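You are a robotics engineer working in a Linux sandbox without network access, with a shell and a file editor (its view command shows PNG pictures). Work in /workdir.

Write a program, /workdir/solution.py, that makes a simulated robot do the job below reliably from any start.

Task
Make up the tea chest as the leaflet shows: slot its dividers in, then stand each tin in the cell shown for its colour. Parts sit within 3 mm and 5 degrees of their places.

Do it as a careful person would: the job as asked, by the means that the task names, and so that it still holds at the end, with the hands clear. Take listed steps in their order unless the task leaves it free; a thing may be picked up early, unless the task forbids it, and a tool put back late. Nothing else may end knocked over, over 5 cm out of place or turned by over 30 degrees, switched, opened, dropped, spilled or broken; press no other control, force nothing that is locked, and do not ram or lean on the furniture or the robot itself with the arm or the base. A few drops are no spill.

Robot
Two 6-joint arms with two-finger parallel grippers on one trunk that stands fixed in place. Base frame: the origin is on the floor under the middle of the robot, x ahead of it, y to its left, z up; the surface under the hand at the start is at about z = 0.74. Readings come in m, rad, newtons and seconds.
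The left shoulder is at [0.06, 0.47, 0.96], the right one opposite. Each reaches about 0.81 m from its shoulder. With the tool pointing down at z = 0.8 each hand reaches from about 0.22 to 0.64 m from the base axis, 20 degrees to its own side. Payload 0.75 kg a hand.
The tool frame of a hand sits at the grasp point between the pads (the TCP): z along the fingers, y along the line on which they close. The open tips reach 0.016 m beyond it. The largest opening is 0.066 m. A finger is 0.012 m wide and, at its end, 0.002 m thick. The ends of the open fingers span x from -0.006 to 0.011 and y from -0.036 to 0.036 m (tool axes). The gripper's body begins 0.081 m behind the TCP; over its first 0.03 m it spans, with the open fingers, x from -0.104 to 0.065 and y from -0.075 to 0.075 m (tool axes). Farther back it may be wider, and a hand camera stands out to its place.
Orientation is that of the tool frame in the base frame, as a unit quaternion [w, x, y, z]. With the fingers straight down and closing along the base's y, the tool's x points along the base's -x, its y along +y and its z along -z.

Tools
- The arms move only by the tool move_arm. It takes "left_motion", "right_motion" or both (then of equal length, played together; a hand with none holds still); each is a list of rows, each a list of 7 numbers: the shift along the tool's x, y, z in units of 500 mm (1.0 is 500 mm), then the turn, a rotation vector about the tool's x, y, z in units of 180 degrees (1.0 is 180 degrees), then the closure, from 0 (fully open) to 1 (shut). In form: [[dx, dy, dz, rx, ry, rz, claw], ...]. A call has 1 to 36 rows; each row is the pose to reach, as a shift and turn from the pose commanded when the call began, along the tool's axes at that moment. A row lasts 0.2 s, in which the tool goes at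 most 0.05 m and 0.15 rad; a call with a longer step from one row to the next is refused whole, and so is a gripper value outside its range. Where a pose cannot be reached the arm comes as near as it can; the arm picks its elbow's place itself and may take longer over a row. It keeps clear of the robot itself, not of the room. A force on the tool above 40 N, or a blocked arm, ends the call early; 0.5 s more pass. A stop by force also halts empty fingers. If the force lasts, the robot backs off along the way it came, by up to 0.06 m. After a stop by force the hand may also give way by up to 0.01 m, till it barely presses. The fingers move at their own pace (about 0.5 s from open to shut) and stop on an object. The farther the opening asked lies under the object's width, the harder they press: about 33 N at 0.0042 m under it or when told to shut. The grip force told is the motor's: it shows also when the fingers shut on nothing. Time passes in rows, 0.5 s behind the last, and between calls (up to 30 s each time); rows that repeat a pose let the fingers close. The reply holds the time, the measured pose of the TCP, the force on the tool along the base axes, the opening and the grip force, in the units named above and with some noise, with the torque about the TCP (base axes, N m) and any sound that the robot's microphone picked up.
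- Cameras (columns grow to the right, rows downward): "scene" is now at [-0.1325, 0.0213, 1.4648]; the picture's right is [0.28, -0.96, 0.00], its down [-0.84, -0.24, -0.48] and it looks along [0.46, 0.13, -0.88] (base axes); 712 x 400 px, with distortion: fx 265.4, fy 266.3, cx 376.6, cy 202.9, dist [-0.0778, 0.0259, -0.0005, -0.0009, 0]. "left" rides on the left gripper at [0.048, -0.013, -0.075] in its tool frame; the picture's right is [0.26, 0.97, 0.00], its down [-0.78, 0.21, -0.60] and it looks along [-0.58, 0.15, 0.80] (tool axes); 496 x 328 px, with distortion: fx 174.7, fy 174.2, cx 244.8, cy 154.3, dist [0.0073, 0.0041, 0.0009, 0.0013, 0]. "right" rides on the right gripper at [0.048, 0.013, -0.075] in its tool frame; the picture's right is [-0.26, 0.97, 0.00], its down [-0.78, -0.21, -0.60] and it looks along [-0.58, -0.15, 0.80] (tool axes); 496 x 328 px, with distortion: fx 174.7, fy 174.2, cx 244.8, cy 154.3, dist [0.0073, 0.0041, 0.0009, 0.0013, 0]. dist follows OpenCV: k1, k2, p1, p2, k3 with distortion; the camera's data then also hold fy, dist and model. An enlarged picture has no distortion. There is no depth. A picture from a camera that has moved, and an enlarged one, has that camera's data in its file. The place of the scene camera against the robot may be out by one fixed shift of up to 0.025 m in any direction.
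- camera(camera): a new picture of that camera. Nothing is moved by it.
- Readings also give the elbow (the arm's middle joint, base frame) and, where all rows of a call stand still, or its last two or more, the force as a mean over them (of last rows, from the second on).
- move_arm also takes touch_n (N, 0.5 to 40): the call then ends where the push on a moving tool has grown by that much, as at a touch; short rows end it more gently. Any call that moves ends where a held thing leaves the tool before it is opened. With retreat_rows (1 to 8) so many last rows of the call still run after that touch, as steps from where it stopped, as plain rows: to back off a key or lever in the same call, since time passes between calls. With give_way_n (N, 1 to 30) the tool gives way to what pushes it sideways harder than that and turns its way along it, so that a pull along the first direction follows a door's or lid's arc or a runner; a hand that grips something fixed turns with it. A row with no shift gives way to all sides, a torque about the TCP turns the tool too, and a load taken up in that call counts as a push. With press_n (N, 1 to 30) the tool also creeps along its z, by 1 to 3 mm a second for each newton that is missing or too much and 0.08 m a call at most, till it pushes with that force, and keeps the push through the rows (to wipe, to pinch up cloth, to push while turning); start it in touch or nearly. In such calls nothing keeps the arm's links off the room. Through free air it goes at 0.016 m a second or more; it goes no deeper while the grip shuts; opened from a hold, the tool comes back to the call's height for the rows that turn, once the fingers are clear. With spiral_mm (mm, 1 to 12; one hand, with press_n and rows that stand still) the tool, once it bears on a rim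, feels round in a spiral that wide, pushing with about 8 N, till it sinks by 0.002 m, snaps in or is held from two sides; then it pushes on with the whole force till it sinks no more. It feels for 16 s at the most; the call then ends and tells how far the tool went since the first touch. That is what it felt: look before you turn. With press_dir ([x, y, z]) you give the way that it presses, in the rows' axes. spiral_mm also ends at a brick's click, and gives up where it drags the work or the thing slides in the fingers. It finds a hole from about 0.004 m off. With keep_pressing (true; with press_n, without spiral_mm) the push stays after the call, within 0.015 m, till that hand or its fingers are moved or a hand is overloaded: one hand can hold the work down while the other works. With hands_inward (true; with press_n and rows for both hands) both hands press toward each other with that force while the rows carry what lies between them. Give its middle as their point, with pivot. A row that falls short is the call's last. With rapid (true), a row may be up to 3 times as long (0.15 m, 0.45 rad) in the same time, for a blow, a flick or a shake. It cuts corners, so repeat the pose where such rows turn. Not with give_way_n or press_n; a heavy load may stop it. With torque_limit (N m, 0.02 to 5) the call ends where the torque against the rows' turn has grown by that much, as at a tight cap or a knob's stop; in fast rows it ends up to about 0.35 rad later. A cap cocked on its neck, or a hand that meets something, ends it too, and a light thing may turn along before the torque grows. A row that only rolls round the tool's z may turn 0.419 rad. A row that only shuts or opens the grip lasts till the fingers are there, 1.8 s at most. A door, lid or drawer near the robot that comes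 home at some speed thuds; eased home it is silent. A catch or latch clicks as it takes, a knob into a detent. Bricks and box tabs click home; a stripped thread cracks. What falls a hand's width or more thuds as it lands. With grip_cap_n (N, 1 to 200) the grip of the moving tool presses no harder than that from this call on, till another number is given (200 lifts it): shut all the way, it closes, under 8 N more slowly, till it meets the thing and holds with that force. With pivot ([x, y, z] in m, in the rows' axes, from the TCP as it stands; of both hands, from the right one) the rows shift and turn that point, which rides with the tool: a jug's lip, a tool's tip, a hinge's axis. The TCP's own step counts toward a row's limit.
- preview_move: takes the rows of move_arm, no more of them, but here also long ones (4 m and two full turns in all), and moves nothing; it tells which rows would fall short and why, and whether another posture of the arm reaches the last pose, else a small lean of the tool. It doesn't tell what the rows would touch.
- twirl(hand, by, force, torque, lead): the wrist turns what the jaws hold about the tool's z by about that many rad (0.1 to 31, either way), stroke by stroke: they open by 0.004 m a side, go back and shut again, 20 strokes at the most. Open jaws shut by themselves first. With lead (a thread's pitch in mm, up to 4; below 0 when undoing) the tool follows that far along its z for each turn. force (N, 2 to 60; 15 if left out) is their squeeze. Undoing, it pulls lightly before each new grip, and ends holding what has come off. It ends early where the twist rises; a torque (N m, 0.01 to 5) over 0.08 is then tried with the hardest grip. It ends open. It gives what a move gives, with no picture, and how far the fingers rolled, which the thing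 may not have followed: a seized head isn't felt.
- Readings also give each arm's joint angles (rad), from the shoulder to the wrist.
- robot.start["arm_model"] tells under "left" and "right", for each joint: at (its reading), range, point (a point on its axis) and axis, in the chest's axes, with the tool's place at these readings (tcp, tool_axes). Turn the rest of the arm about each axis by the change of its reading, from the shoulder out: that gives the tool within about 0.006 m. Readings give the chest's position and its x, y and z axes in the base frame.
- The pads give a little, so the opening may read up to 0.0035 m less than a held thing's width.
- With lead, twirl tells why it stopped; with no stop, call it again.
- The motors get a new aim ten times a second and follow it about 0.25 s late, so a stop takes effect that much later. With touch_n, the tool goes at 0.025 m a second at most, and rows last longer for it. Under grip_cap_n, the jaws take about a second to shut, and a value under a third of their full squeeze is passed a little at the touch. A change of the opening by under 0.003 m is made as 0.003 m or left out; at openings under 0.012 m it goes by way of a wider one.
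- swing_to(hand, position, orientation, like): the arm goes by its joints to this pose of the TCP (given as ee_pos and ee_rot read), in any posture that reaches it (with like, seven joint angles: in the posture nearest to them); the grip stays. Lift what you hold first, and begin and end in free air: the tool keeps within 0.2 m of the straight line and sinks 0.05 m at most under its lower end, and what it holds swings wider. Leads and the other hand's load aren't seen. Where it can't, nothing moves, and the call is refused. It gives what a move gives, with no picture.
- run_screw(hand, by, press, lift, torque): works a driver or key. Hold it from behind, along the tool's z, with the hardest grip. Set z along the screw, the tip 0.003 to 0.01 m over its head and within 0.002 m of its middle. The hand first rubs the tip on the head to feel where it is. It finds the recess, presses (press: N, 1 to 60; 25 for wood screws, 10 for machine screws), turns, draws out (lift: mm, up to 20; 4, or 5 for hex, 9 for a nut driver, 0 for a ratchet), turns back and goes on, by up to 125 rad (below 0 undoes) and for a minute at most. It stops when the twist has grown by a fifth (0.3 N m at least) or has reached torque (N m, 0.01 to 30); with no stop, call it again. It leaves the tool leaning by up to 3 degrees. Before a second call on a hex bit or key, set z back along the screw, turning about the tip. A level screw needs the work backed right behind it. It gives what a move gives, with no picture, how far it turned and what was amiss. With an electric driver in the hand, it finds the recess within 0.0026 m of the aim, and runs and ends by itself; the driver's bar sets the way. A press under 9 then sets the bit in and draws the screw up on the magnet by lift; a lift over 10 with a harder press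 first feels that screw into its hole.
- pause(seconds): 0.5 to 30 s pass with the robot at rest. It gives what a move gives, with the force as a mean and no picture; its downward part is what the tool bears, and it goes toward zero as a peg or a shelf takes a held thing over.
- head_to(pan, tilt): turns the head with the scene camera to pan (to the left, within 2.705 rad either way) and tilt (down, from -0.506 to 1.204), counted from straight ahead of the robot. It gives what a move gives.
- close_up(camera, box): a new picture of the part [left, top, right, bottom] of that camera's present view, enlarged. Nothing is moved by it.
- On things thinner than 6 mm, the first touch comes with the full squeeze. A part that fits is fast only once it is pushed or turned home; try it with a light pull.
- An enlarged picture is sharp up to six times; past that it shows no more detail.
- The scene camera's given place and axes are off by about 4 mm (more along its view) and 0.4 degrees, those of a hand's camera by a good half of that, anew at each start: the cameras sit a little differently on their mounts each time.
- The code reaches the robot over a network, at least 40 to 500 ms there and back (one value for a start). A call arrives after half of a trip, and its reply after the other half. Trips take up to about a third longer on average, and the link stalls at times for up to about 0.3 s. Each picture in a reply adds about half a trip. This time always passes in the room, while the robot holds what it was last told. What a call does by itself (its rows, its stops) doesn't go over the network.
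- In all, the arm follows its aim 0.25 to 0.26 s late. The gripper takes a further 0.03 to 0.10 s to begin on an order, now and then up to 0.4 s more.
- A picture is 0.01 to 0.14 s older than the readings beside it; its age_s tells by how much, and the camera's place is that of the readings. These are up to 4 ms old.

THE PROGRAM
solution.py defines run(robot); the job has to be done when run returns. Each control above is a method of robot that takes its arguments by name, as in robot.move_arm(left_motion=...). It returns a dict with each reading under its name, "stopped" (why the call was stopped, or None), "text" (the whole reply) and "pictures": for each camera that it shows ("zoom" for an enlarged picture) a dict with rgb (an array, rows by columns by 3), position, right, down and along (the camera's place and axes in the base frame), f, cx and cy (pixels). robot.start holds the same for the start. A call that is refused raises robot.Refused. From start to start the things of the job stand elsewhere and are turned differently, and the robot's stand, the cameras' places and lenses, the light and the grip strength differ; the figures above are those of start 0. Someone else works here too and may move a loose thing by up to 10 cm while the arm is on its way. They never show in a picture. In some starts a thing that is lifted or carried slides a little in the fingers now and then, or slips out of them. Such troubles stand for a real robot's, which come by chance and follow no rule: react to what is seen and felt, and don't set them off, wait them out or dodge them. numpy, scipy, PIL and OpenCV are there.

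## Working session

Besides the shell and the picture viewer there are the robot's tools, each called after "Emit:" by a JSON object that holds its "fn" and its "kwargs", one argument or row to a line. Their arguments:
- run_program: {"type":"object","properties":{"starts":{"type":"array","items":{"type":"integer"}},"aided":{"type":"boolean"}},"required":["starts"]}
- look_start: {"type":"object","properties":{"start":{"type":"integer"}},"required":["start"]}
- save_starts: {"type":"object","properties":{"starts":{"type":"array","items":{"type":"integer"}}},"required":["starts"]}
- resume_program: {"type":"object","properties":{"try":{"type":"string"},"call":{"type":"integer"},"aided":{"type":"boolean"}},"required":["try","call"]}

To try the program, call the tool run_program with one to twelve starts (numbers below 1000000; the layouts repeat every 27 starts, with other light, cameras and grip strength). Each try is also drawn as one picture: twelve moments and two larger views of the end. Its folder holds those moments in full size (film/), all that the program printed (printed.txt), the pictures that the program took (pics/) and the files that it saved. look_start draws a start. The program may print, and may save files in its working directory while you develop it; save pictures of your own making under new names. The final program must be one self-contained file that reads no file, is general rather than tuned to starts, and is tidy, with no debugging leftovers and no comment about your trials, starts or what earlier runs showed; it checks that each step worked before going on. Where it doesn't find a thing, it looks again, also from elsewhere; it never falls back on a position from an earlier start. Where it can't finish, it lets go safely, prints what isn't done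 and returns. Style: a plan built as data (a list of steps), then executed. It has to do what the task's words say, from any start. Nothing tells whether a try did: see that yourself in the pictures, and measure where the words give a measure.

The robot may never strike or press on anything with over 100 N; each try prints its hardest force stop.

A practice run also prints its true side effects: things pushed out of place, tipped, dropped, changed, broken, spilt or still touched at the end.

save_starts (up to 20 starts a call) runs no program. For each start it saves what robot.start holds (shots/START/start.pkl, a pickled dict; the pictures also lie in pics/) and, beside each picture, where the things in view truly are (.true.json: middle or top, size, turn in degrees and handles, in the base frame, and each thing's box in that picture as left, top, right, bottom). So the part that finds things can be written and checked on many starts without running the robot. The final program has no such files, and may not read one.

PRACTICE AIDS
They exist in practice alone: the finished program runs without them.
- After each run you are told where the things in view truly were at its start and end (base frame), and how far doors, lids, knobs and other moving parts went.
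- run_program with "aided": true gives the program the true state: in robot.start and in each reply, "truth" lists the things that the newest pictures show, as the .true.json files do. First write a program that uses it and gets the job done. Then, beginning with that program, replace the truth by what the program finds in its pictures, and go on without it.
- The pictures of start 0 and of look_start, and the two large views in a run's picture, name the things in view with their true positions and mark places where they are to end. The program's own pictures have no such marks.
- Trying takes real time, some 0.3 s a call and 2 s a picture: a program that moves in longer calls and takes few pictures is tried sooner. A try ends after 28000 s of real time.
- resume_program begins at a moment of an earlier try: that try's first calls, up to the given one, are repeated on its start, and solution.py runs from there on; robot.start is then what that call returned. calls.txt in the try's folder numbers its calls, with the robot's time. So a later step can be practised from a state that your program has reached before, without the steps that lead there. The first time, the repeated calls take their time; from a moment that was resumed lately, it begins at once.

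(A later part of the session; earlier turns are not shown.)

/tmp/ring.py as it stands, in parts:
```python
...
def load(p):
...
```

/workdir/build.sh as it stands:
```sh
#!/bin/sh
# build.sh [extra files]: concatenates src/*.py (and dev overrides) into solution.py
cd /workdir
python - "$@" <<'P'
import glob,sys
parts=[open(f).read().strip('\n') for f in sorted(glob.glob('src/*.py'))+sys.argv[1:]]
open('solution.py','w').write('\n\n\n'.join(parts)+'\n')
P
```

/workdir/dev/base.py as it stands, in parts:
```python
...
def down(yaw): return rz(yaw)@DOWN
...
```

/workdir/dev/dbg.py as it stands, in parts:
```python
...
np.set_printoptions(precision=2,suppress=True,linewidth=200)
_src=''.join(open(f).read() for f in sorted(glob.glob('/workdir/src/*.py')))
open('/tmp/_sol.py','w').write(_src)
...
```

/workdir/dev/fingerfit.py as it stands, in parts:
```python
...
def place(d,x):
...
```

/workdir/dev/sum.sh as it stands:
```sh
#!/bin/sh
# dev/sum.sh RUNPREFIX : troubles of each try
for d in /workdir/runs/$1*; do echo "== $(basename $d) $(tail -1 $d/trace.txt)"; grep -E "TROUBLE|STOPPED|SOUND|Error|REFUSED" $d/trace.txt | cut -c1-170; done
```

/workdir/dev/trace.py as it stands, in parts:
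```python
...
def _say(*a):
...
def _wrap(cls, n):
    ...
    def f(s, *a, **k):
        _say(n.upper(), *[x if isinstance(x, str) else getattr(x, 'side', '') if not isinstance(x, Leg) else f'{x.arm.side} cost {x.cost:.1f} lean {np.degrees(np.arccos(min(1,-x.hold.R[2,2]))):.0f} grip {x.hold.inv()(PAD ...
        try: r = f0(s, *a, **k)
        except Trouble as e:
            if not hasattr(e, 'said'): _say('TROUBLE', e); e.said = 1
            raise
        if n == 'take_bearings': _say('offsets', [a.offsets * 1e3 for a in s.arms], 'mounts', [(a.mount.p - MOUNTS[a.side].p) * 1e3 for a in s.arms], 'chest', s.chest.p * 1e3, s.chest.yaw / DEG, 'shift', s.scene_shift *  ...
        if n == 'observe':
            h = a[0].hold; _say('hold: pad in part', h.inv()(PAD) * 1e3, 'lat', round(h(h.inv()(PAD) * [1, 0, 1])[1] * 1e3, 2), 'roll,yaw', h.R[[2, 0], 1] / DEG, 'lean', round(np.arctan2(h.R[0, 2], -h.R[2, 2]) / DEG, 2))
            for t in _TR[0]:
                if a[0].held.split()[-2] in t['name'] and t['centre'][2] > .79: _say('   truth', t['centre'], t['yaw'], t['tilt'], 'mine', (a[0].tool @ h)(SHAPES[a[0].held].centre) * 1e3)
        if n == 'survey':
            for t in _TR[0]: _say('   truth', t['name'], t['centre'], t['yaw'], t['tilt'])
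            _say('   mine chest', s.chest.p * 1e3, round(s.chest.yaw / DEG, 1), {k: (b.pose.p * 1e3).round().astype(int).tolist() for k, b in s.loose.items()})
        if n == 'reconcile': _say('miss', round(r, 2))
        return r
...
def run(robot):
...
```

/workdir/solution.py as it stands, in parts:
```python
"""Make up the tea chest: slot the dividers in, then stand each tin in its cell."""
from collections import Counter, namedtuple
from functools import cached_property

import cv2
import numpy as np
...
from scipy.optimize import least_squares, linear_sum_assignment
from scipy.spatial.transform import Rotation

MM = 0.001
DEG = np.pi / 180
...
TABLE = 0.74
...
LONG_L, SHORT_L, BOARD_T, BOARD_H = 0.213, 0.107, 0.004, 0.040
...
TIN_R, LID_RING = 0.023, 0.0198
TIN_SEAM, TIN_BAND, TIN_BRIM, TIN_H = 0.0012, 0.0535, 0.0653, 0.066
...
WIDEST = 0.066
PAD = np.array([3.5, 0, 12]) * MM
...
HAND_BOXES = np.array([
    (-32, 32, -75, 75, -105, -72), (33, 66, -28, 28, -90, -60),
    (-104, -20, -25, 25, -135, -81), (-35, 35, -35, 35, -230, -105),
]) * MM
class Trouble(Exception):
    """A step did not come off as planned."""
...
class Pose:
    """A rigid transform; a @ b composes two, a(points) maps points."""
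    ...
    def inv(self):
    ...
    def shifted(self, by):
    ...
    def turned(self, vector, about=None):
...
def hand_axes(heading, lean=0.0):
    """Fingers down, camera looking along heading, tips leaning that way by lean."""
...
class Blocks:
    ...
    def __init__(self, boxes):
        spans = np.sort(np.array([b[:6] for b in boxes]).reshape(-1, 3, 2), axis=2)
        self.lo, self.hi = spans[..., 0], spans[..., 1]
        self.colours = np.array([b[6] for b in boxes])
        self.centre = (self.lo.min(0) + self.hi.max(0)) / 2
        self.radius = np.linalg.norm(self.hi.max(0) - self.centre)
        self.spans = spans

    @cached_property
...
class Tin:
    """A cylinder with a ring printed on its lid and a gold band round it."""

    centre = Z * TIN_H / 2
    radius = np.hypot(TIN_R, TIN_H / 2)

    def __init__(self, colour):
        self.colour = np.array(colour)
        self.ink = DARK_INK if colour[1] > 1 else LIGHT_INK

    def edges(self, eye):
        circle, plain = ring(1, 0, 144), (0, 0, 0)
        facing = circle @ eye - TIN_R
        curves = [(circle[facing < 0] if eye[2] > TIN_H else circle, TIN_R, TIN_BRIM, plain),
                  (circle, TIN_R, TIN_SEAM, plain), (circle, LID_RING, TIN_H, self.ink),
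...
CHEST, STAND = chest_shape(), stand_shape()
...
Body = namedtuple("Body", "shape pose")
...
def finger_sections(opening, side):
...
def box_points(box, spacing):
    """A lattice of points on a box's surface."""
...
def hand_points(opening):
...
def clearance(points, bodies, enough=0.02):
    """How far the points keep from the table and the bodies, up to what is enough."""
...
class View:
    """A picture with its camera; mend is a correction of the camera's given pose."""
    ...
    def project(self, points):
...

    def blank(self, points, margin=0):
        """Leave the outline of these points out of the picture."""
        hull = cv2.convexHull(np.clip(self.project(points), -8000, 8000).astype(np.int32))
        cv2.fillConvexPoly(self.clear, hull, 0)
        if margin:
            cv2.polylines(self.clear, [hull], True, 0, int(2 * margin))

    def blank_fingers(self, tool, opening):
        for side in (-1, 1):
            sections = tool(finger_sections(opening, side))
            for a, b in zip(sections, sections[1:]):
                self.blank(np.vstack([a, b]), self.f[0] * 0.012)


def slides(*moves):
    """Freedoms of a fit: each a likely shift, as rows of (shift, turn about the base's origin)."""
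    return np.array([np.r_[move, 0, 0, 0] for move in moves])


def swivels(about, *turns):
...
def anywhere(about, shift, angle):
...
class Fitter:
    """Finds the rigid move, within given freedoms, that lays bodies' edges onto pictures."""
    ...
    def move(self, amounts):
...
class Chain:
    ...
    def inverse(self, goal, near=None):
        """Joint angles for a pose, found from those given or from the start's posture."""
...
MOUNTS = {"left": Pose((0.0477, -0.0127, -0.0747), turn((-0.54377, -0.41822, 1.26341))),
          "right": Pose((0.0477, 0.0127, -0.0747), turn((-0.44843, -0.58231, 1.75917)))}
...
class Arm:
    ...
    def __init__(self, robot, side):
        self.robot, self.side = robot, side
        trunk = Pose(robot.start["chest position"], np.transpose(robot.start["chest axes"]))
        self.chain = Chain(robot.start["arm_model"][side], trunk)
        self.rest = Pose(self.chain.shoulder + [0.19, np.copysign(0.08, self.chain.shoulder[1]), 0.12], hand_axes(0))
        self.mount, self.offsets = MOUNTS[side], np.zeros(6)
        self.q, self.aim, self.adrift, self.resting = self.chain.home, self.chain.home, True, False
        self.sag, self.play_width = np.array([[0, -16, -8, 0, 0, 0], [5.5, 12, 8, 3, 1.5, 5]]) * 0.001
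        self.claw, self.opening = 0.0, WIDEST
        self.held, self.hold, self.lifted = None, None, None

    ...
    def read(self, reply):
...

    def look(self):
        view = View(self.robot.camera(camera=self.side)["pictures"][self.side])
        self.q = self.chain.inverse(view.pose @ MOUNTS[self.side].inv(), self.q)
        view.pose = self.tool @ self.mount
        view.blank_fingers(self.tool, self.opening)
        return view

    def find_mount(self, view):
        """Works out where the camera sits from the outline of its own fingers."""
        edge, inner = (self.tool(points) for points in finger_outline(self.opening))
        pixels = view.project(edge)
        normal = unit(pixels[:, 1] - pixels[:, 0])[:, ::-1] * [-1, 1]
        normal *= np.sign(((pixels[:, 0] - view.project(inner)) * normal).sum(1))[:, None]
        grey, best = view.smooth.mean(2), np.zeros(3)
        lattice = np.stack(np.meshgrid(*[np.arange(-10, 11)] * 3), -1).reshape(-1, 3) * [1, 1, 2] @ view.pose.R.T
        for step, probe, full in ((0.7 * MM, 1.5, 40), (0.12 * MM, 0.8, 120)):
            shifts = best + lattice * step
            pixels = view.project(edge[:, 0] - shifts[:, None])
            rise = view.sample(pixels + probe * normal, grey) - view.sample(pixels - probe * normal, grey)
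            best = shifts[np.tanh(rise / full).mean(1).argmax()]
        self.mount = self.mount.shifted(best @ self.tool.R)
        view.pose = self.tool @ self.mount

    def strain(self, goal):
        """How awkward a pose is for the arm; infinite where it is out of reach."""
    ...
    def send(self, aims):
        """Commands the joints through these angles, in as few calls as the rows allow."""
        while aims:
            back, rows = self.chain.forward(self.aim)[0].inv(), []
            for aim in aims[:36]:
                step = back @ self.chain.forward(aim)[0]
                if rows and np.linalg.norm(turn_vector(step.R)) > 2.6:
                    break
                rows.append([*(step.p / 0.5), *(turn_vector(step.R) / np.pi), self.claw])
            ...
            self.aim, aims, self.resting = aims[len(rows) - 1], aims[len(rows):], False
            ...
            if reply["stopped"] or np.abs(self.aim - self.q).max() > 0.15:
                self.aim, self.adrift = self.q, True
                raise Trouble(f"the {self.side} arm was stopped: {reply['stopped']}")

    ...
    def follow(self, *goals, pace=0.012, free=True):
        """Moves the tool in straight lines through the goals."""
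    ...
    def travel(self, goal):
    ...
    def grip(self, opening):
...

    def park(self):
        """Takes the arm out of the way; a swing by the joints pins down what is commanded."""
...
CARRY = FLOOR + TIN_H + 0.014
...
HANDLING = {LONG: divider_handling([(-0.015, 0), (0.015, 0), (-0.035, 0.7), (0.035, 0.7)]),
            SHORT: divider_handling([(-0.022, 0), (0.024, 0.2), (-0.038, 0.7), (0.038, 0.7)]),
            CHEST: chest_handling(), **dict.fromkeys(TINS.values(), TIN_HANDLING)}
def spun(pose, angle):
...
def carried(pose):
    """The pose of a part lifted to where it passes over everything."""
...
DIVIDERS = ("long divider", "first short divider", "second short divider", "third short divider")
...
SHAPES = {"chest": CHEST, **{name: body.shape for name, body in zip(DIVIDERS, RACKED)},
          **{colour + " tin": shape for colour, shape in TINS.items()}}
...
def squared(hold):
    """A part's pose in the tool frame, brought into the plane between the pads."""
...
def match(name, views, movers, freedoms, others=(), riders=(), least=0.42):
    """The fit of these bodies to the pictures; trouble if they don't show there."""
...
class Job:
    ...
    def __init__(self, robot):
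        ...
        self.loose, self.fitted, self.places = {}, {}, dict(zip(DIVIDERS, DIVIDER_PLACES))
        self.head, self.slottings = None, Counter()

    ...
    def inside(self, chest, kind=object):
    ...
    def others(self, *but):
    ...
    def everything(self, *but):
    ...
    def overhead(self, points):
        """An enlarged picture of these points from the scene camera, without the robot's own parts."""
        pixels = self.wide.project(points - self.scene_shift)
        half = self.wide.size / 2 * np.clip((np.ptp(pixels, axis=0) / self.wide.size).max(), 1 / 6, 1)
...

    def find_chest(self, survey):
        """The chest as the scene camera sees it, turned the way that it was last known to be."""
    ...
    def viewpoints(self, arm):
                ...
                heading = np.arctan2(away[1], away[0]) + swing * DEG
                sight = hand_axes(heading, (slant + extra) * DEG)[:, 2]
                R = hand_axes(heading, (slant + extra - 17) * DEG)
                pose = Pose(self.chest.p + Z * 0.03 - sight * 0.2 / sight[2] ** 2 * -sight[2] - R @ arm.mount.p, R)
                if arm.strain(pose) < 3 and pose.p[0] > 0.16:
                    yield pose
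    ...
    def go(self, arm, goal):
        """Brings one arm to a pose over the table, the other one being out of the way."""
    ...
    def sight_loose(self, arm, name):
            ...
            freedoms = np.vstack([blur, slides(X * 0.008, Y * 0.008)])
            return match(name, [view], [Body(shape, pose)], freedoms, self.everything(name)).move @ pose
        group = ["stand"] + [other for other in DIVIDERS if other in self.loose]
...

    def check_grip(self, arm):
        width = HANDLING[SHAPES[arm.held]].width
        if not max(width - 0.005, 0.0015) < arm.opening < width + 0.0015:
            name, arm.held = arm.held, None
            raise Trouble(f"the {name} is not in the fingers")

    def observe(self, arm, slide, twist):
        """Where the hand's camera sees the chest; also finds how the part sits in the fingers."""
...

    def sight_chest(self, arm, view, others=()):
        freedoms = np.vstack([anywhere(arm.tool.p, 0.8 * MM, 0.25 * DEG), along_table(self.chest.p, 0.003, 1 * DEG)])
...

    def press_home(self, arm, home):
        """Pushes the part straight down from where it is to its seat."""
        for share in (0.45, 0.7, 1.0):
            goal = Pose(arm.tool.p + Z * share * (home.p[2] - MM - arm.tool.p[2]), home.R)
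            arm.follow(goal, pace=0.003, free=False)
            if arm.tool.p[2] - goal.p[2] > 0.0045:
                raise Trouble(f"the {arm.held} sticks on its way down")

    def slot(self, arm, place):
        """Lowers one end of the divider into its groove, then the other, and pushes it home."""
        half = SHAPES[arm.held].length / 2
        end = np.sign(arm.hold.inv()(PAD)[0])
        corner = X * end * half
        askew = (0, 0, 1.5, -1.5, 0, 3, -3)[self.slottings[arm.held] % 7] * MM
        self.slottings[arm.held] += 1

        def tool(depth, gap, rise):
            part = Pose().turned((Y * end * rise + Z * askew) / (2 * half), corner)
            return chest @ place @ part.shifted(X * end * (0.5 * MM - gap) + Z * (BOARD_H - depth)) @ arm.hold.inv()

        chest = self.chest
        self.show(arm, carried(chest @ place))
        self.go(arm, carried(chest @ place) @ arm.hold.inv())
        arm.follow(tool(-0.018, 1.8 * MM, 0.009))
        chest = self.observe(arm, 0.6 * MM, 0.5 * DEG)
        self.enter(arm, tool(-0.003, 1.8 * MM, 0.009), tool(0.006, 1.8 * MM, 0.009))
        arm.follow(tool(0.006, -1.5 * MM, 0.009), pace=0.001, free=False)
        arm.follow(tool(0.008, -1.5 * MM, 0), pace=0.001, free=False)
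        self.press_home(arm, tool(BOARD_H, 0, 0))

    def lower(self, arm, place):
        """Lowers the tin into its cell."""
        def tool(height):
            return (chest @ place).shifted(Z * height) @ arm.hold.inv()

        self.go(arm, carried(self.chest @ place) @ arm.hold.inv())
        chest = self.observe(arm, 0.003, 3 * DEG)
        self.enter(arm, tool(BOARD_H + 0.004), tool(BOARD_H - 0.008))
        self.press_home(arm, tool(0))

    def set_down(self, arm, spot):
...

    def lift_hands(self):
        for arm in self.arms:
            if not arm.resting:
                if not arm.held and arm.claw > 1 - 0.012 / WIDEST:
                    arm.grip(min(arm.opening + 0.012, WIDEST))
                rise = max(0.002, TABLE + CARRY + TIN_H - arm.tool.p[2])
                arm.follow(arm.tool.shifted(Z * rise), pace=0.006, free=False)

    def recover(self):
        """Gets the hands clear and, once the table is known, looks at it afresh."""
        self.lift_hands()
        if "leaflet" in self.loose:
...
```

View /tmp/m.png

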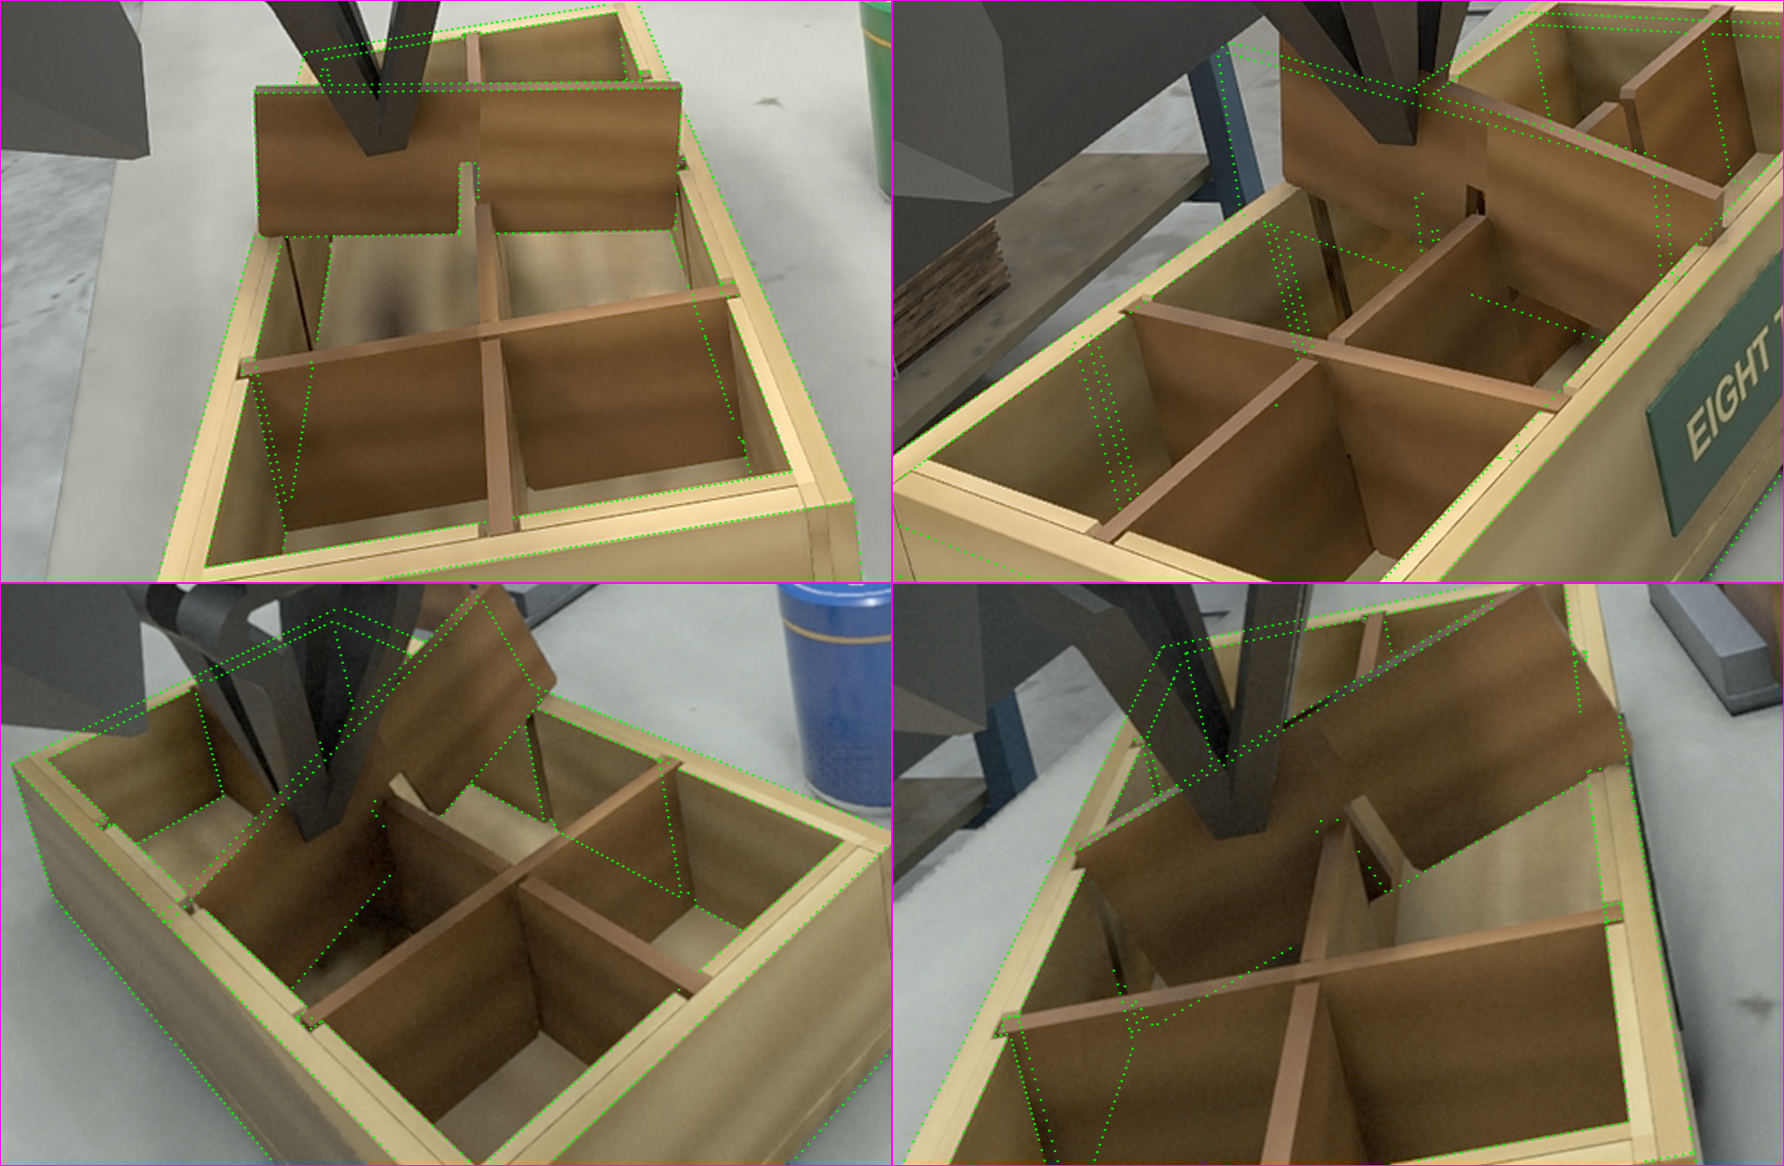

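```bash
cd /workdir
python - <<'E'
import pickle
L,M=pickle.load(open('runs/020_start0/log2.pkl','rb'))
for i in range(378,387):
    n,k,r=L[i]; print(i+1,n,r.get('time_s'),r.get('right_ee_pos'),r.get('right_opening'),r.get('right_finger_force'),[ (t['centre'],t['tilt']) for t in r.get('truth',[]) if 'orange' in t['name']])
print(L[383][2]['text'][:700])
E
```

```text
379 camera None None None None [([0.379, -0.269, 0.773], 0)]
380 move_arm 829.8 [0.3844, -0.2651, 0.824] 0.066 0.1 [([0.379, -0.269, 0.773], 0)]
381 move_arm 831.9 [0.3841, -0.2668, 0.8071] 0.066 0.1 [([0.379, -0.269, 0.773], 0)]
382 move_arm 833.5 [0.3834, -0.2663, 0.8021] 0.066 0.1 [([0.379, -0.269, 0.773], 0)]
383 move_arm 835.4 [0.382, -0.2664, 0.8013] 0.0445 32.9 [([0.379, -0.268, 0.773], 0)]
384 move_arm 838.1 [0.3853, -0.2646, 0.8276] 0.0 26.1 [([0.369, -0.241, 0.773], 0)]
385 move_arm 841.4 [0.3885, -0.2627, 0.902] 0.0 25.9 [([0.369, -0.241, 0.773], 0)]
386 move_arm 842.8 [0.3848, -0.2673, 0.8967] 0.0 25.8 [([0.369, -0.241, 0.773], 0)]
387 close_up None None None None [([0.369, -0.241, 0.773], 0)]
time_s: 838.1
left_ee_pos: [0.2467, 0.5498, 1.0887]
left_ee_rot: [0.014, 0.04, 0.999, 0.013]
left_wrist_force: [1.4, 0.5, -0.9]
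left_torque: [-0.01, 0.04, 0.01]
left_opening: 0.066
left_finger_force: 0.1
left_joint angles: [-0.391, -0.532, 0.0, 1.97, -0.012, 1.67, -0.473]
left_elbow: [-0.034, 0.431, 1.2493]
right_ee_pos: [0.3853, -0.2646, 0.8276]
right_ee_rot: [0.005, -0.255, 0.967, -0.004]
right_wrist_force: [-1.5, -1.3, -2.1]
right_torque: [0.02, 0.0, 0.07]
right_opening: 0.0
right_finger_force: 26.1
right_joint angles: [0.569, 0.34, 0.0, 1.941, -0.014, 0.855, 0.059]
right_elbow: [0.1919, -0.3859, 1.223]
right joints allow a turn about the tool's z of: [2.967, -3.142]
chest position: [0.00
```

```bash
cd /workdir && cat runs/021_start3/pics/107_right.json; echo; cat runs/021_start3/pics/108_zoom.json; echo; python - <<'E'
import cv2
im=cv2.imread('/workdir/runs/022_start3/pics/'+sorted(__import__('os').listdir('/workdir/runs/022_start3/pics'))[-7]);print(im.shape)
E
```

```text
{"position": [0.3014, -0.2346, 0.9482], "right": [-0.9455, 0.2739, 0.1764], "down": [0.2246, 0.1563, 0.9618], "along": [0.2358, 0.949, -0.2093], "f": 174.7, "cx": 244.8, "cy": 154.3, "fy": 174.2, "dist": [0.0073, 0.0041, 0.0009, 0.0013, 0], "model": "radial", "age_s": 0.032}
{"position": [0.3014, -0.2346, 0.9481], "right": [-0.9455, 0.2739, 0.1766], "down": [0.2248, 0.1565, 0.9618], "along": [0.2357, 0.949, -0.2095], "f": 658.6, "cx": 211.9, "cy": 434.8, "age_s": 0.048}
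(328, 496, 3)
```

```bash
cd /workdir && cat > dev/ed.py <<'E'
def sub(f,a,b,n=1):
    s=open(f).read(); assert s.count(a)>=1,(f,a); open(f,'w').write(s.replace(a,b,n))
def cut(f,a,b,new):
    s=open(f).read(); i=s.index(a); j=s.index(b,i) if b else len(s); open(f,'w').write(s[:i]+new+s[j:])
A,B,C,D,E,P,G=['/workdir/src/'+n+'.py' for n in 'a_head b_shapes c_vision d_arm e_survey f_plan g_job'.split()]
E
python - <<'E'
import sys; sys.path.insert(0,'dev')
from ed import *
sub(C,'''    def blank(self, points, margin=0):''','''    def box(self, points):
        """The part of the picture to enlarge for these points."""
        pixels = self.project(points)
        half = self.size / 2 * np.clip((np.ptp(pixels, axis=0) / self.size).max(), 1 / 6, 1)
        middle = np.clip((pixels.min(0) + pixels.max(0)) / 2, half, self.size - half)
        return [int(edge) for edge in np.r_[middle - half, middle + half]]

    def blank(self, points, margin=0):''')
cut(C,'    def blank_fingers','\n\ndef slides','''    def blank_fingers(self, tool, opening, margin):
        for side in (-1, 1):
            sections = tool(finger_sections(opening, side))
            for a, b in zip(sections, sections[1:]):
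                self.blank(np.vstack([a, b]), self.f[0] * margin)

    def blank_hand(self, tool, opening):
        self.blank_fingers(tool, opening, 0.008)
        for part in HAND_BOXES:
            self.blank(tool(box_points(part, 1)), self.f[0] * 0.008)
''')
cut(D,'    def look(self):','    def find_mount','''    def look(self, points=None):
        """A picture from the hand's camera; with points, an enlarged one of them."""
        if points is None:
            view = self.last_view = View(self.robot.camera(camera=self.side)["pictures"][self.side])
        else:
            box = self.last_view.box((self.last_view.pose @ (self.tool @ self.mount).inv())(points))
            view = View(self.robot.close_up(camera=self.side, box=box)["pictures"]["zoom"])
        self.q = self.chain.inverse(view.pose @ MOUNTS[self.side].inv(), self.q)
        view.pose = self.tool @ self.mount
        view.blank_fingers(self.tool, self.opening, 0.012)
        return view

    def facing(self, point, heading, slant, distance):
        """The pose in which the camera has a point in clear view, slant counted from straight down."""
        R = hand_axes(heading, slant - 17 * DEG)
        return Pose(point - distance * hand_axes(heading, slant)[:, 2] - R @ self.mount.p, R)

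''')
sub(D,"self.held, self.hold, self.lifted = None, None, None","self.held, self.hold, self.lifted, self.last_view = None, None, None, None")
sub(D,'''                self.aim, self.adrift = self.q, True
''','''                self.aim, self.adrift = self.q, True
''')
cut(G,'        pixels = self.wide.project(points - self.scene_shift)','    def find_chest','''        box = self.wide.box(points - self.scene_shift)
        view = View(self.robot.close_up(camera="scene", box=box)["pictures"]["zoom"], Pose(self.scene_shift))
        view.blank(box_points(np.array([0, 0.18, -0.6, 0.6, 0.83, 0.835]), 1))
        for arm in self.arms:
            if not arm.resting:
                view.blank_hand(arm.tool, arm.opening)
        return view

''')
cut(G,'                sight = hand_axes(heading, (slant + extra)','                if arm.strain(pose) < 3','''                angle = (slant + extra) * DEG
                pose = arm.facing(self.chest.p + Z * 0.03, heading, angle, 0.2 / np.cos(angle))
''')
sub(G,'''            return match(name, [view], [Body(shape, pose)], freedoms, self.everything(name)).move @ pose''','''            return match(name, [view], [Body(shape, pose)], freedoms, self.everything(name), least=0.3).move @ pose''')
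cut(G,'    def observe(','    def sight_chest','''    def partner(self, arm):
        return self.arms[1 - self.arms.index(arm)]

    def post_watcher(self, arm, place):
        """Brings the free hand to where its camera sees the side of the divider that is to go in there."""
        watcher, point = self.partner(arm), place.p + Z * 0.04
        busy = cKDTree(np.vstack([(pose @ arm.hold.inv())(hand_points(WIDEST)) for pose in (place, carried(place))]))
        toward, options = np.sign(point[1] - watcher.chain.shoulder[1]), []
        for heading, slant, distance in product(np.arange(30, 151, 15) * DEG, (62 * DEG, 52 * DEG), (0.28, 0.34, 0.42)):
            pose = watcher.facing(point, toward * heading, slant, distance)
            cost, points = watcher.strain(pose), pose(hand_points(WIDEST))
            if np.isfinite(cost) and clearance(points, self.everything(), 0.03) > 0.025 and busy.query(points)[0].min() > 0.06:
                edge_on = abs(hand_axes(toward * heading)[:, 0] @ place.R[:, 0])
                options.append((cost + 5 * edge_on ** 2 + 10 * distance - 3 * slant, pose))
        if options:
            watcher.claw = 0.0
            watcher.travel(min(options, key=lambda option: option[0])[1])

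    def observe(self, arm, slide, twist):
        """Finds how the part sits in the fingers, and where the chest is as this hand sees it."""
        self.check_grip(arm)
        held, watcher = Body(SHAPES[arm.held], arm.tool @ squared(arm.hold)), self.partner(arm)
        views = [arm.look()]
        chest = self.sight_chest(arm, views[0], [held])
        region = np.vstack([chest(CHEST.corners), held.pose(held.shape.corners)])
        outer = [self.overhead(region)]
        if not watcher.resting:
            outer.append(watcher.look(region))
            outer[-1].blank_hand(arm.tool, arm.opening)
        for view in outer:
            freedoms = anywhere(chest.p, 0.003, 0.4 * DEG)
            fit = Fitter([view], [Body(CHEST, chest)], freedoms, [held] + self.others(), self.inside(chest)).run()
            if fit.score > 0.42 and fit.count > 60:
                view.pose = fit.move.inv() @ view.pose
                views.insert(0, view)
        x, y, z = arm.tool.R.T
        freedoms = np.vstack([slides(x * slide, y * 0.5 * MM, z * slide),
                              swivels(arm.tool(PAD), x * 0.4 * DEG, y * twist, z * 0.25 * DEG)])
        around = [Body(CHEST, chest)] + self.inside(chest) + self.others()
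        arm.hold = arm.tool.inv() @ match(arm.held, views, [held], freedoms, around, least=0.33).move @ held.pose
        return chest

''')
sub(A,'from functools import cached_property\n','from functools import cached_property\nfrom itertools import product\n')
sub(A,'from scipy.spatial.transform','from scipy.spatial import cKDTree\nfrom scipy.spatial.transform')
sub(A,'import Counter, namedtuple','import namedtuple')
sub(G,'self.head, self.slottings = None, Counter()','self.head = None')
sub(B,'''        self.spans = spans
''','''        self.corners = np.array(list(product(*zip(self.lo.min(0), self.hi.max(0)))))
        self.spans = spans
''')
sub(B,'''    radius = np.hypot(TIN_R, TIN_H / 2)
''','''    radius = np.hypot(TIN_R, TIN_H / 2)
    corners = np.array(list(product((-TIN_R, TIN_R), (-TIN_R, TIN_R), (0, TIN_H))))
''')
cut(G,'    def press_home(','    def lower(','''    def press_home(self, arm, home):
        """Pushes the part straight down from where it is; tells whether it got to its seat."""
        for share in (0.3, 0.4, 0.6, 1.0):
            goal = Pose(arm.tool.p + Z * share * (home.p[2] - MM - arm.tool.p[2]), home.R)
            arm.follow(goal, pace=0.003, free=False)
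            if arm.tool.p[2] - goal.p[2] > 0.0045:
                return False
        return True

    def slot(self, arm, place):
        """Lowers one end of the divider into its groove, then the other, and pushes it home."""
        length, end = SHAPES[arm.held].length, np.sign(arm.hold.inv()(PAD)[0])
        corner, rise = X * end * length / 2, np.sqrt(length * 0.6 * MM)
        aside, askew, push = np.zeros(3), 0.0, 2 * MM

        def tool(depth, gap, tilt=rise / length):
            """The near corner that deep in its groove, that far from the groove's back, the far one raised."""
            shift = X * end * (0.5 * MM - gap - max(depth, 0) * tilt) + Z * (BOARD_H - depth)
            return chest @ place @ Pose().turned(Y * end * tilt + Z * askew, corner).shifted(shift) @ arm.hold.inv()

        self.go(arm, carried(self.chest @ place) @ arm.hold.inv())
        self.post_watcher(arm, self.chest @ place)
        chest = self.observe(arm, 0.004, 5 * DEG)
        arm.follow(tool(-0.015, 1.5 * MM))
        for _ in range(14):
            chest = self.observe(arm, MM, 2 * DEG)
            near, far = ((chest @ place).inv() @ arm.tool @ arm.hold)([corner, -corner])
            near_depth, far_depth = BOARD_H - near[2], BOARD_H - far[2]
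            if min(near_depth, far_depth) > BOARD_H - 2 * MM:
                return
            if near_depth < 1.8 * MM or abs(near[1]) > 1.3 * MM:
                if near_depth > -0.003:
                    aside[:2] -= 0.6 * (near - corner + X * end * MM)[:2]
                    arm.follow(tool(-0.012, 1.5 * MM), pace=0.004, free=False)
                for depth, free in ((-0.003, True), (0.004, False)):
                    arm.follow(tool(depth, 1.5 * MM).shifted((chest @ place).R @ aside), pace=0.002, free=free)
            elif far_depth < 1.8 * MM:
                if far_depth > -MM:
                    askew, push = askew + 0.6 * end * far[1] / length, push + 0.7 * MM
                    arm.follow(tool(0.003, 0), pace=0.003, free=False)
                arm.follow(tool(0.004, -push), tool(rise + 0.0045, -push), pace=0.001, free=False)
            else:
                askew = 0.0
                arm.follow(tool((near_depth + far_depth) / 2, 0.5 * MM, 0), pace=0.002, free=False)
                self.press_home(arm, tool(BOARD_H, 0.5 * MM, 0))
        raise Trouble(f"the {arm.held} does not go in")

''')
sub(G,'''        self.press_home(arm, tool(0))
''','''        if not self.press_home(arm, tool(0)):
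            raise Trouble(f"the {arm.held} sticks on its way down")
''')
cut(G,'    def lift_hands','    def recover','''    def lift_hands(self):
        for arm in self.arms:
            if not arm.resting:
                if not arm.held and arm.claw > 1 - 0.012 / WIDEST:
                    arm.grip(min(arm.opening + 0.012, WIDEST))
                rise = max(0.002, TABLE + CARRY + TIN_H - arm.tool.p[2])
                arm.follow(arm.tool.shifted(Z * rise), pace=0.006, free=False)
                if arm.held and not arm.grips(HANDLING[SHAPES[arm.held]].width):
                    arm.held = None

''')
cut(G,'    def check_grip','    def partner','''    def check_grip(self, arm):
        if not arm.grips(HANDLING[SHAPES[arm.held]].width):
            name, arm.held = arm.held, None
            raise Trouble(f"the {name} is not in the fingers")

''')
sub(D,'''    def park(self):''','''    def grips(self, width):
        return max(width - 0.005, 0.0015) < self.opening < width + 0.0015

    def park(self):''')
T='dev/trace.py'
sub(T,"        if n == 'reconcile'","""        if n == 'observe' and a[0].held in DIVIDERS:
            pl = r @ s.places[a[0].held]; P = a[0].tool @ a[0].hold
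            if P.R[:, 0] @ pl.R[:, 0] < 0: pl = spun(pl, np.pi)
            c = X * np.sign(a[0].hold.inv()(PAD)[0]) * SHAPES[a[0].held].length / 2; e = (pl.inv() @ P)([c, -c])
            f = lambda v: 'gap %.1f lat %.1f depth %.1f' % ((abs(c[0]) + .0005 - abs(v[0])) * 1e3, v[1] * 1e3, (BOARD_H - v[2]) * 1e3)
            _say('ENDS near', f(e[0]), '| far', f(e[1]))
        if n == 'reconcile'""")
E
./build.sh dev/trace.py; python -c "
exec(open('solution.py').read())"
```

```text
(no output)
```

Emit:
{"fn": "run_program", "kwargs": {
  "starts": [1,3,7,11],
  "aided": true
}}

```text
start 1: the program ran to its end; ended at 768 s after 424 calls; force stops 0; side effects: none; picture: runs/024_start1/film.png
truly, at the start (base frame, m): bamboo tea chest middle [0.333, -0.002, 0.763], turned 111.0 degrees; long divider middle [0.465, 0.246, 0.766], turned -61.0 degrees; short divider middle [0.371, 0.193, 0.766], turned -61.0 degrees; short divider middle [0.402, 0.211, 0.766], turned -61.0 degrees; short divider middle [0.434, 0.228, 0.766], turned -61.0 degrees; green tea tin middle [0.35, -0.295, 0.773], turned -134.0 degrees; yellow tea tin middle [0.274, -0.168, 0.773], turned 76.0 degrees; red tea tin middle [0.452, -0.414, 0.773], turned 5.0 degrees; cream tea tin middle [0.557, -0.165, 0.773], turned -2.0 degrees; blue tea tin middle [0.476, 0.014, 0.773], turned 158.0 degrees; black tea tin middle [0.258, -0.408, 0.773], turned 33.0 degrees; orange tea tin middle [0.477, -0.175, 0.773], turned 17.0 degrees; purple tea tin middle [0.547, -0.361, 0.773], turned 143.0 degrees; divider stand middle [0.418, 0.22, 0.749], turned -61.0 degrees; leaflet middle [0.73, -0.116, 0.873], turned -90.0 degrees
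truly, at the end (base frame, m): bamboo tea chest middle [0.33, 0.017, 0.763], turned 110.0 degrees; long divider middle [0.33, 0.016, 0.767], turned -70.0 degrees; short divider middle [0.312, 0.066, 0.767], turned 20.0 degrees; short divider middle [0.33, 0.017, 0.767], turned 20.0 degrees; short divider middle [0.348, -0.033, 0.767], turned 20.0 degrees; green tea tin middle [0.332, -0.068, 0.78], turned -99.0 degrees; yellow tea tin middle [0.315, -0.017, 0.78], turned 80.0 degrees; red tea tin middle [0.297, 0.031, 0.78], turned 54.0 degrees; cream tea tin middle [0.28, 0.081, 0.78], turned 48.0 degrees; blue tea tin middle [0.379, -0.049, 0.78], turned 147.0 degrees; black tea tin middle [0.363, -0.001, 0.78], turned 22.0 degrees; orange tea tin middle [0.345, 0.049, 0.78], turned 66.0 degrees; purple tea tin middle [0.327, 0.099, 0.78], turned -168.0 degrees

start 3: the program ran to its end; ended at 716 s after 370 calls; force stops 0; side effects: chest cream is still touched; chest cream does not stay where it was left; picture: runs/024_start3/film.png
truly, at the start (base frame, m): bamboo tea chest middle [0.338, 0.09, 0.763], turned 80.0 degrees; long divider middle [0.505, 0.427, 0.766], turned -86.0 degrees; short divider middle [0.398, 0.419, 0.766], turned -86.0 degrees; short divider middle [0.434, 0.422, 0.766], turned -86.0 degrees; short divider middle [0.47, 0.425, 0.766], turned -86.0 degrees; green tea tin middle [0.481, 0.103, 0.773], turned -115.0 degrees; yellow tea tin middle [0.403, -0.371, 0.773], turned 23.0 degrees; red tea tin middle [0.511, -0.109, 0.773], turned -9.0 degrees; cream tea tin middle [0.319, -0.157, 0.773], turned 112.0 degrees; blue tea tin middle [0.504, 0.02, 0.773], turned 94.0 degrees; black tea tin middle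 [0.427, -0.152, 0.773], turned 51.0 degrees; orange tea tin middle [0.286, -0.347, 0.773], turned -151.0 degrees; purple tea tin middle [0.549, -0.183, 0.773], turned 12.0 degrees; divider stand middle [0.452, 0.423, 0.749], turned -86.0 degrees; leaflet middle [0.726, 0.159, 0.873], turned -89.0 degrees
truly, at the end (base frame, m): bamboo tea chest middle [0.334, 0.082, 0.763], turned 80.0 degrees; long divider middle [0.333, 0.082, 0.767], turned -100.0 degrees; short divider middle [0.343, 0.134, 0.767], turned -10.0 degrees; short divider middle [0.334, 0.081, 0.767], turned -10.0 degrees; short divider middle [0.324, 0.03, 0.767], turned -10.0 degrees; green tea tin middle [0.293, 0.008, 0.78], turned -126.0 degrees; yellow tea tin middle [0.302, 0.061, 0.78], turned 132.0 degrees; red tea tin middle [0.313, 0.114, 0.78], turned 26.0 degrees; cream tea tin middle [0.317, -0.159, 0.86], turned 112.0 degrees; blue tea tin middle [0.345, 0.0, 0.78], turned 84.0 degrees; black tea tin middle [0.353, 0.051, 0.78], turned 71.0 degrees; orange tea tin middle [0.286, -0.347, 0.773], turned -151.0 degrees; purple tea tin middle [0.549, -0.183, 0.773], turned 12.0 degrees; black roller middle [0.31, -0.76, 0.752], turned -90.0 degrees; rusty roller middle [0.41, -0.77, 0.752], turned -90.0 degrees
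Could not stand the cream tin in its cell: the cream tin's place is out of reach.
Not done: stand the cream tin in its cell; stand the orange tin in its cell; stand the purple tin in its cell; look the chest over.

start 7: the program ran to its end; ended at 689 s after 405 calls; force stops 0; side effects: chest red is still touched; picture: runs/024_start7/film.png
truly, at the start (base frame, m): bamboo tea chest middle [0.444, 0.002, 0.763], turned 96.0 degrees; long divider middle [0.489, 0.286, 0.766], turned -94.0 degrees; short divider middle [0.381, 0.292, 0.766], turned -94.0 degrees; short divider middle [0.417, 0.29, 0.766], turned -94.0 degrees; short divider middle [0.453, 0.288, 0.766], turned -94.0 degrees; green tea tin middle [0.491, -0.473, 0.773], turned -96.0 degrees; yellow tea tin middle [0.424, -0.228, 0.773], turned -92.0 degrees; red tea tin middle [0.308, -0.2, 0.773], turned 70.0 degrees; cream tea tin middle [0.346, -0.367, 0.773], turned 57.0 degrees; blue tea tin middle [0.303, 0.086, 0.773], turned 70.0 degrees; black tea tin middle [0.578, -0.005, 0.773], turned -39.0 degrees; orange tea tin middle [0.511, -0.227, 0.773], turned -26.0 degrees; purple tea tin middle [0.526, -0.323, 0.773], turned -34.0 degrees; divider stand middle [0.435, 0.289, 0.749], turned -94.0 degrees; leaflet middle [0.746, 0.107, 0.873], turned -91.0 degrees
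truly, at the end (base frame, m): bamboo tea chest middle [0.422, 0.022, 0.763], turned 85.0 degrees; long divider middle [0.421, 0.022, 0.767], turned -95.0 degrees; short divider middle [0.427, 0.075, 0.767], turned -5.0 degrees; short divider middle [0.422, 0.022, 0.767], turned -5.0 degrees; short divider middle [0.417, -0.031, 0.767], turned -5.0 degrees; green tea tin middle [0.388, -0.055, 0.78], turned -56.0 degrees; yellow tea tin middle [0.392, -0.001, 0.78], turned -85.0 degrees; red tea tin middle [0.308, -0.201, 0.86], turned 70.0 degrees; cream tea tin middle [0.346, -0.367, 0.773], turned 57.0 degrees; blue tea tin middle [0.44, -0.06, 0.78], turned 65.0 degrees; black tea tin middle [0.445, -0.005, 0.78], turned -43.0 degrees; orange tea tin middle [0.449, 0.045, 0.78], turned 15.0 degrees; purple tea tin middle [0.453, 0.1, 0.78], turned 51.0 degrees
Could not stand the red tin in its cell: the red tin's place is out of reach.
Not done: stand the red tin in its cell; stand the cream tin in its cell; look the chest over.

start 11: the program ran to its end; ended at 714 s after 430 calls; force stops 0; side effects: none; picture: runs/024_start11/film.png
truly, at the start (base frame, m): bamboo tea chest middle [0.427, -0.034, 0.763], turned -84.0 degrees; long divider middle [0.564, 0.344, 0.766], turned -57.0 degrees; short divider middle [0.473, 0.285, 0.766], turned -57.0 degrees; short divider middle [0.504, 0.305, 0.766], turned -57.0 degrees; short divider middle [0.534, 0.324, 0.766], turned -57.0 degrees; green tea tin middle [0.601, -0.185, 0.773], turned -18.0 degrees; yellow tea tin middle [0.603, -0.059, 0.773], turned -71.0 degrees; red tea tin middle [0.562, -0.282, 0.773], turned -140.0 degrees; cream tea tin middle [0.308, -0.303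, 0.773], turned 125.0 degrees; blue tea tin middle [0.573, 0.09, 0.773], turned 53.0 degrees; black tea tin middle [0.429, -0.293, 0.773], turned 32.0 degrees; orange tea tin middle [0.357, -0.198, 0.773], turned -81.0 degrees; purple tea tin middle [0.399, -0.462, 0.773], turned 116.0 degrees
truly, at the end (base frame, m): bamboo tea chest middle [0.401, -0.014, 0.763], turned -106.0 degrees; long divider middle [0.401, -0.014, 0.767], turned -106.0 degrees; short divider middle [0.386, -0.066, 0.767], turned -16.0 degrees; short divider middle [0.401, -0.015, 0.767], turned -16.0 degrees; short divider middle [0.416, 0.036, 0.767], turned -17.0 degrees; green tea tin middle [0.447, 0.053, 0.78], turned 9.0 degrees; yellow tea tin middle [0.436, 0.004, 0.78], turned -44.0 degrees; red tea tin middle [0.419, -0.046, 0.78], turned -112.0 degrees; cream tea tin middle [0.403, -0.097, 0.78], turned 139.0 degrees; blue tea tin middle [0.4, 0.07, 0.78], turned 20.0 degrees; black tea tin middle [0.383, 0.02, 0.78], turned 30.0 degrees; orange tea tin middle [0.366, -0.034, 0.78], turned -95.0 degrees; purple tea tin middle [0.352, -0.084, 0.78], turned 143.0 degrees
```

```bash
cd /workdir; dev/sum.sh 024 | uniq -f2 | cut -c1-150; for s in 1 3 7 11; do echo == $s;  grep -E "PUT_IN.*div|ENDS" runs/024_start$s/trace.txt | sed -E 's/^\[([0-9]+) [0-9]+s\] */\1 /' | python -c "
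import sys,re
o=''
for l in sys.stdin:
    n,l=l.strip().split(' ',1)
    if l.startswith('PUT'): print(o); o=l[7:12]; first=1
    elif first: first=0
    else: v=re.findall(r'-?\d+\.?\d*',l); o+=f' [{v[0]} {v[1]} d{v[2]}/{v[3]} {v[4]} d{v[5]}]'
print(o)"; done
```

```text
== 024_start1 [424 768s] END real 605
[98 199s] TROUBLE the first short divider is not where it was expected
== 024_start11 [430 714s] END real 579
[239 406s] TROUBLE the fingers did not get round the yellow tin
== 024_start3 [370 716s] END real 569
[355 698s] TROUBLE the cream tin's place is out of reach
== 024_start7 [405 689s] END real 551
[390 676s] TROUBLE the red tin's place is out of reach
== 1

long  [1.5 0.8 d-15.1/-0.2 0.5 d-26.0] [3.1 0.2 d4.7/-1.7 -0.9 d-7.4] [1.2 -0.4 d16.6/0.2 -0.5 d3.5] [0.5 0.1 d40.0/0.5 -0.3 d39.3]
first
first [1.5 -1.2 d-13.7/-0.2 -1.9 d-22.2] [1.6 0.3 d5.5/-0.3 0.8 d-1.8] [1.1 0.3 d14.9/0.2 1.0 d6.6] [-0.2 0.5 d40.2/1.2 0.6 d40.3]
secon [1.7 -0.9 d-12.6/-0.4 -0.7 d-20.8] [0.6 -0.4 d4.4/0.7 -0.9 d-3.3] [1.1 0.3 d12.9/0.3 0.7 d4.5] [1.1 -0.7 d40.0/-0.1 -0.8 d40.2]
third [0.9 -1.6 d-14.4/0.5 -1.5 d-23.0] [2.2 -0.4 d5.3/-0.9 -1.1 d-2.0] [0.5 0.4 d14.2/0.7 0.6 d7.2] [0.8 0.2 d40.8/0.2 -0.0 d40.4]
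== 3

long  [2.0 0.2 d-15.0/-0.7 -0.7 d-26.3] [1.8 -0.4 d4.4/-0.5 -0.6 d-6.5] [1.2 -0.2 d15.1/0.3 1.9 d-0.1] [1.6 -0.5 d17.7/0.2 -1.9 d-0.2] [-4.8 0.8 d-0.4/6.7 2.4 d18.8] [8.9 -3.4 d8.5/-7.5 -3.2 d-5.0] [-0.4 1.0 d1.0/1.6 0.8 d-8.7] [4.1 -0.1 d6.3/-2.7 -1.0 d-5.6] [0.8 -0.4 d14.5/0.4 -0.3 d5.0] [-0.0 0.5 d39.4/1.0 0.4 d39.3]
first [-0.9 1.0 d-13.3/2.2 1.0 d-20.5] [2.6 0.6 d2.5/-1.2 1.4 d-6.0] [0.9 -0.0 d13.0/0.4 0.6 d4.7] [0.8 0.2 d40.1/0.2 0.9 d40.0]
secon [2.5 1.3 d-13.7/-1.2 1.2 d-21.7] [0.8 -0.1 d4.9/0.5 -0.4 d-3.6] [1.0 -0.5 d12.4/0.3 0.7 d4.1] [1.2 -0.3 d40.2/-0.2 -0.5 d40.0]
third [-0.4 1.5 d-15.9/1.6 2.3 d-22.5] [1.5 0.6 d4.3/-0.1 -0.1 d-4.3] [1.5 -0.2 d12.4/-0.1 -0.5 d2.8] [1.1 0.9 d39.4/-0.1 1.0 d40.4]
== 7

long  [-2.0 0.1 d-10.9/3.3 0.1 d-21.5] [1.5 0.2 d2.3/-0.3 1.7 d-6.4] [1.0 -0.1 d14.9/0.4 -0.1 d2.2] [1.2 -0.1 d39.8/-0.2 0.2 d37.4] [1.2 0.2 d39.8/-0.2 0.3 d39.8]
first [0.1 -0.8 d-11.7/1.2 -0.7 d-19.1] [2.0 0.6 d3.6/-0.6 1.0 d-4.7] [1.0 -0.2 d9.4/0.5 1.3 d-0.5] [0.9 0.1 d12.4/0.3 0.2 d4.5] [0.7 -0.5 d40.1/0.3 -0.8 d39.9]
secon [-0.7 2.8 d-10.7/1.9 2.4 d-17.4] [3.4 0.2 d2.1/-2.1 0.3 d-5.8] [1.0 0.9 d11.8/0.3 0.9 d3.5] [0.5 0.1 d39.0/0.5 0.0 d38.7]
third [0.3 2.9 d-12.1/0.9 2.6 d-19.9] [0.5 0.9 d4.1/0.8 1.6 d-3.2] [0.7 0.9 d11.9/0.6 1.0 d3.5] [0.6 1.0 d39.7/0.4 1.1 d39.6]
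== 11

long  [-3.0 1.5 d-11.7/4.3 3.7 d-22.1] [1.4 -0.3 d5.4/-0.1 -1.0 d-5.9] [0.9 0.3 d14.5/0.4 -0.5 d2.3] [0.6 -0.1 d40.7/0.4 0.5 d39.5]
first [2.1 0.5 d-17.3/-0.8 0.2 d-25.5] [0.7 0.6 d4.5/0.6 -0.3 d-2.9] [0.8 0.8 d12.3/0.5 0.3 d4.5] [0.0 0.4 d39.5/1.0 -0.1 d38.9]
secon [1.4 1.0 d-12.3/-0.2 1.5 d-19.5] [3.5 0.3 d3.0/-2.2 0.8 d-5.4] [3.9 1.1 d4.5/-2.4 2.1 d-5.9] [3.5 0.0 d12.9/-1.7 0.8 d-0.3] [1.0 0.0 d11.5/0.3 0.2 d2.4] [1.1 -0.9 d10.5/-0.0 -1.2 d8.8] [1.1 -0.9 d21.8/-0.1 -0.8 d21.1] [1.0 -0.9 d21.6/-0.0 -1.1 d21.1] [-0.2 -0.8 d39.9/1.2 -1.1 d39.3]
third [-1.0 1.5 d-9.4/2.3 1.4 d-16.6] [3.2 -0.6 d3.0/-2.0 -1.1 d-4.9] [1.0 -0.4 d12.2/0.4 0.2 d3.9] [1.2 -0.5 d39.9/-0.2 -1.2 d39.1]
```

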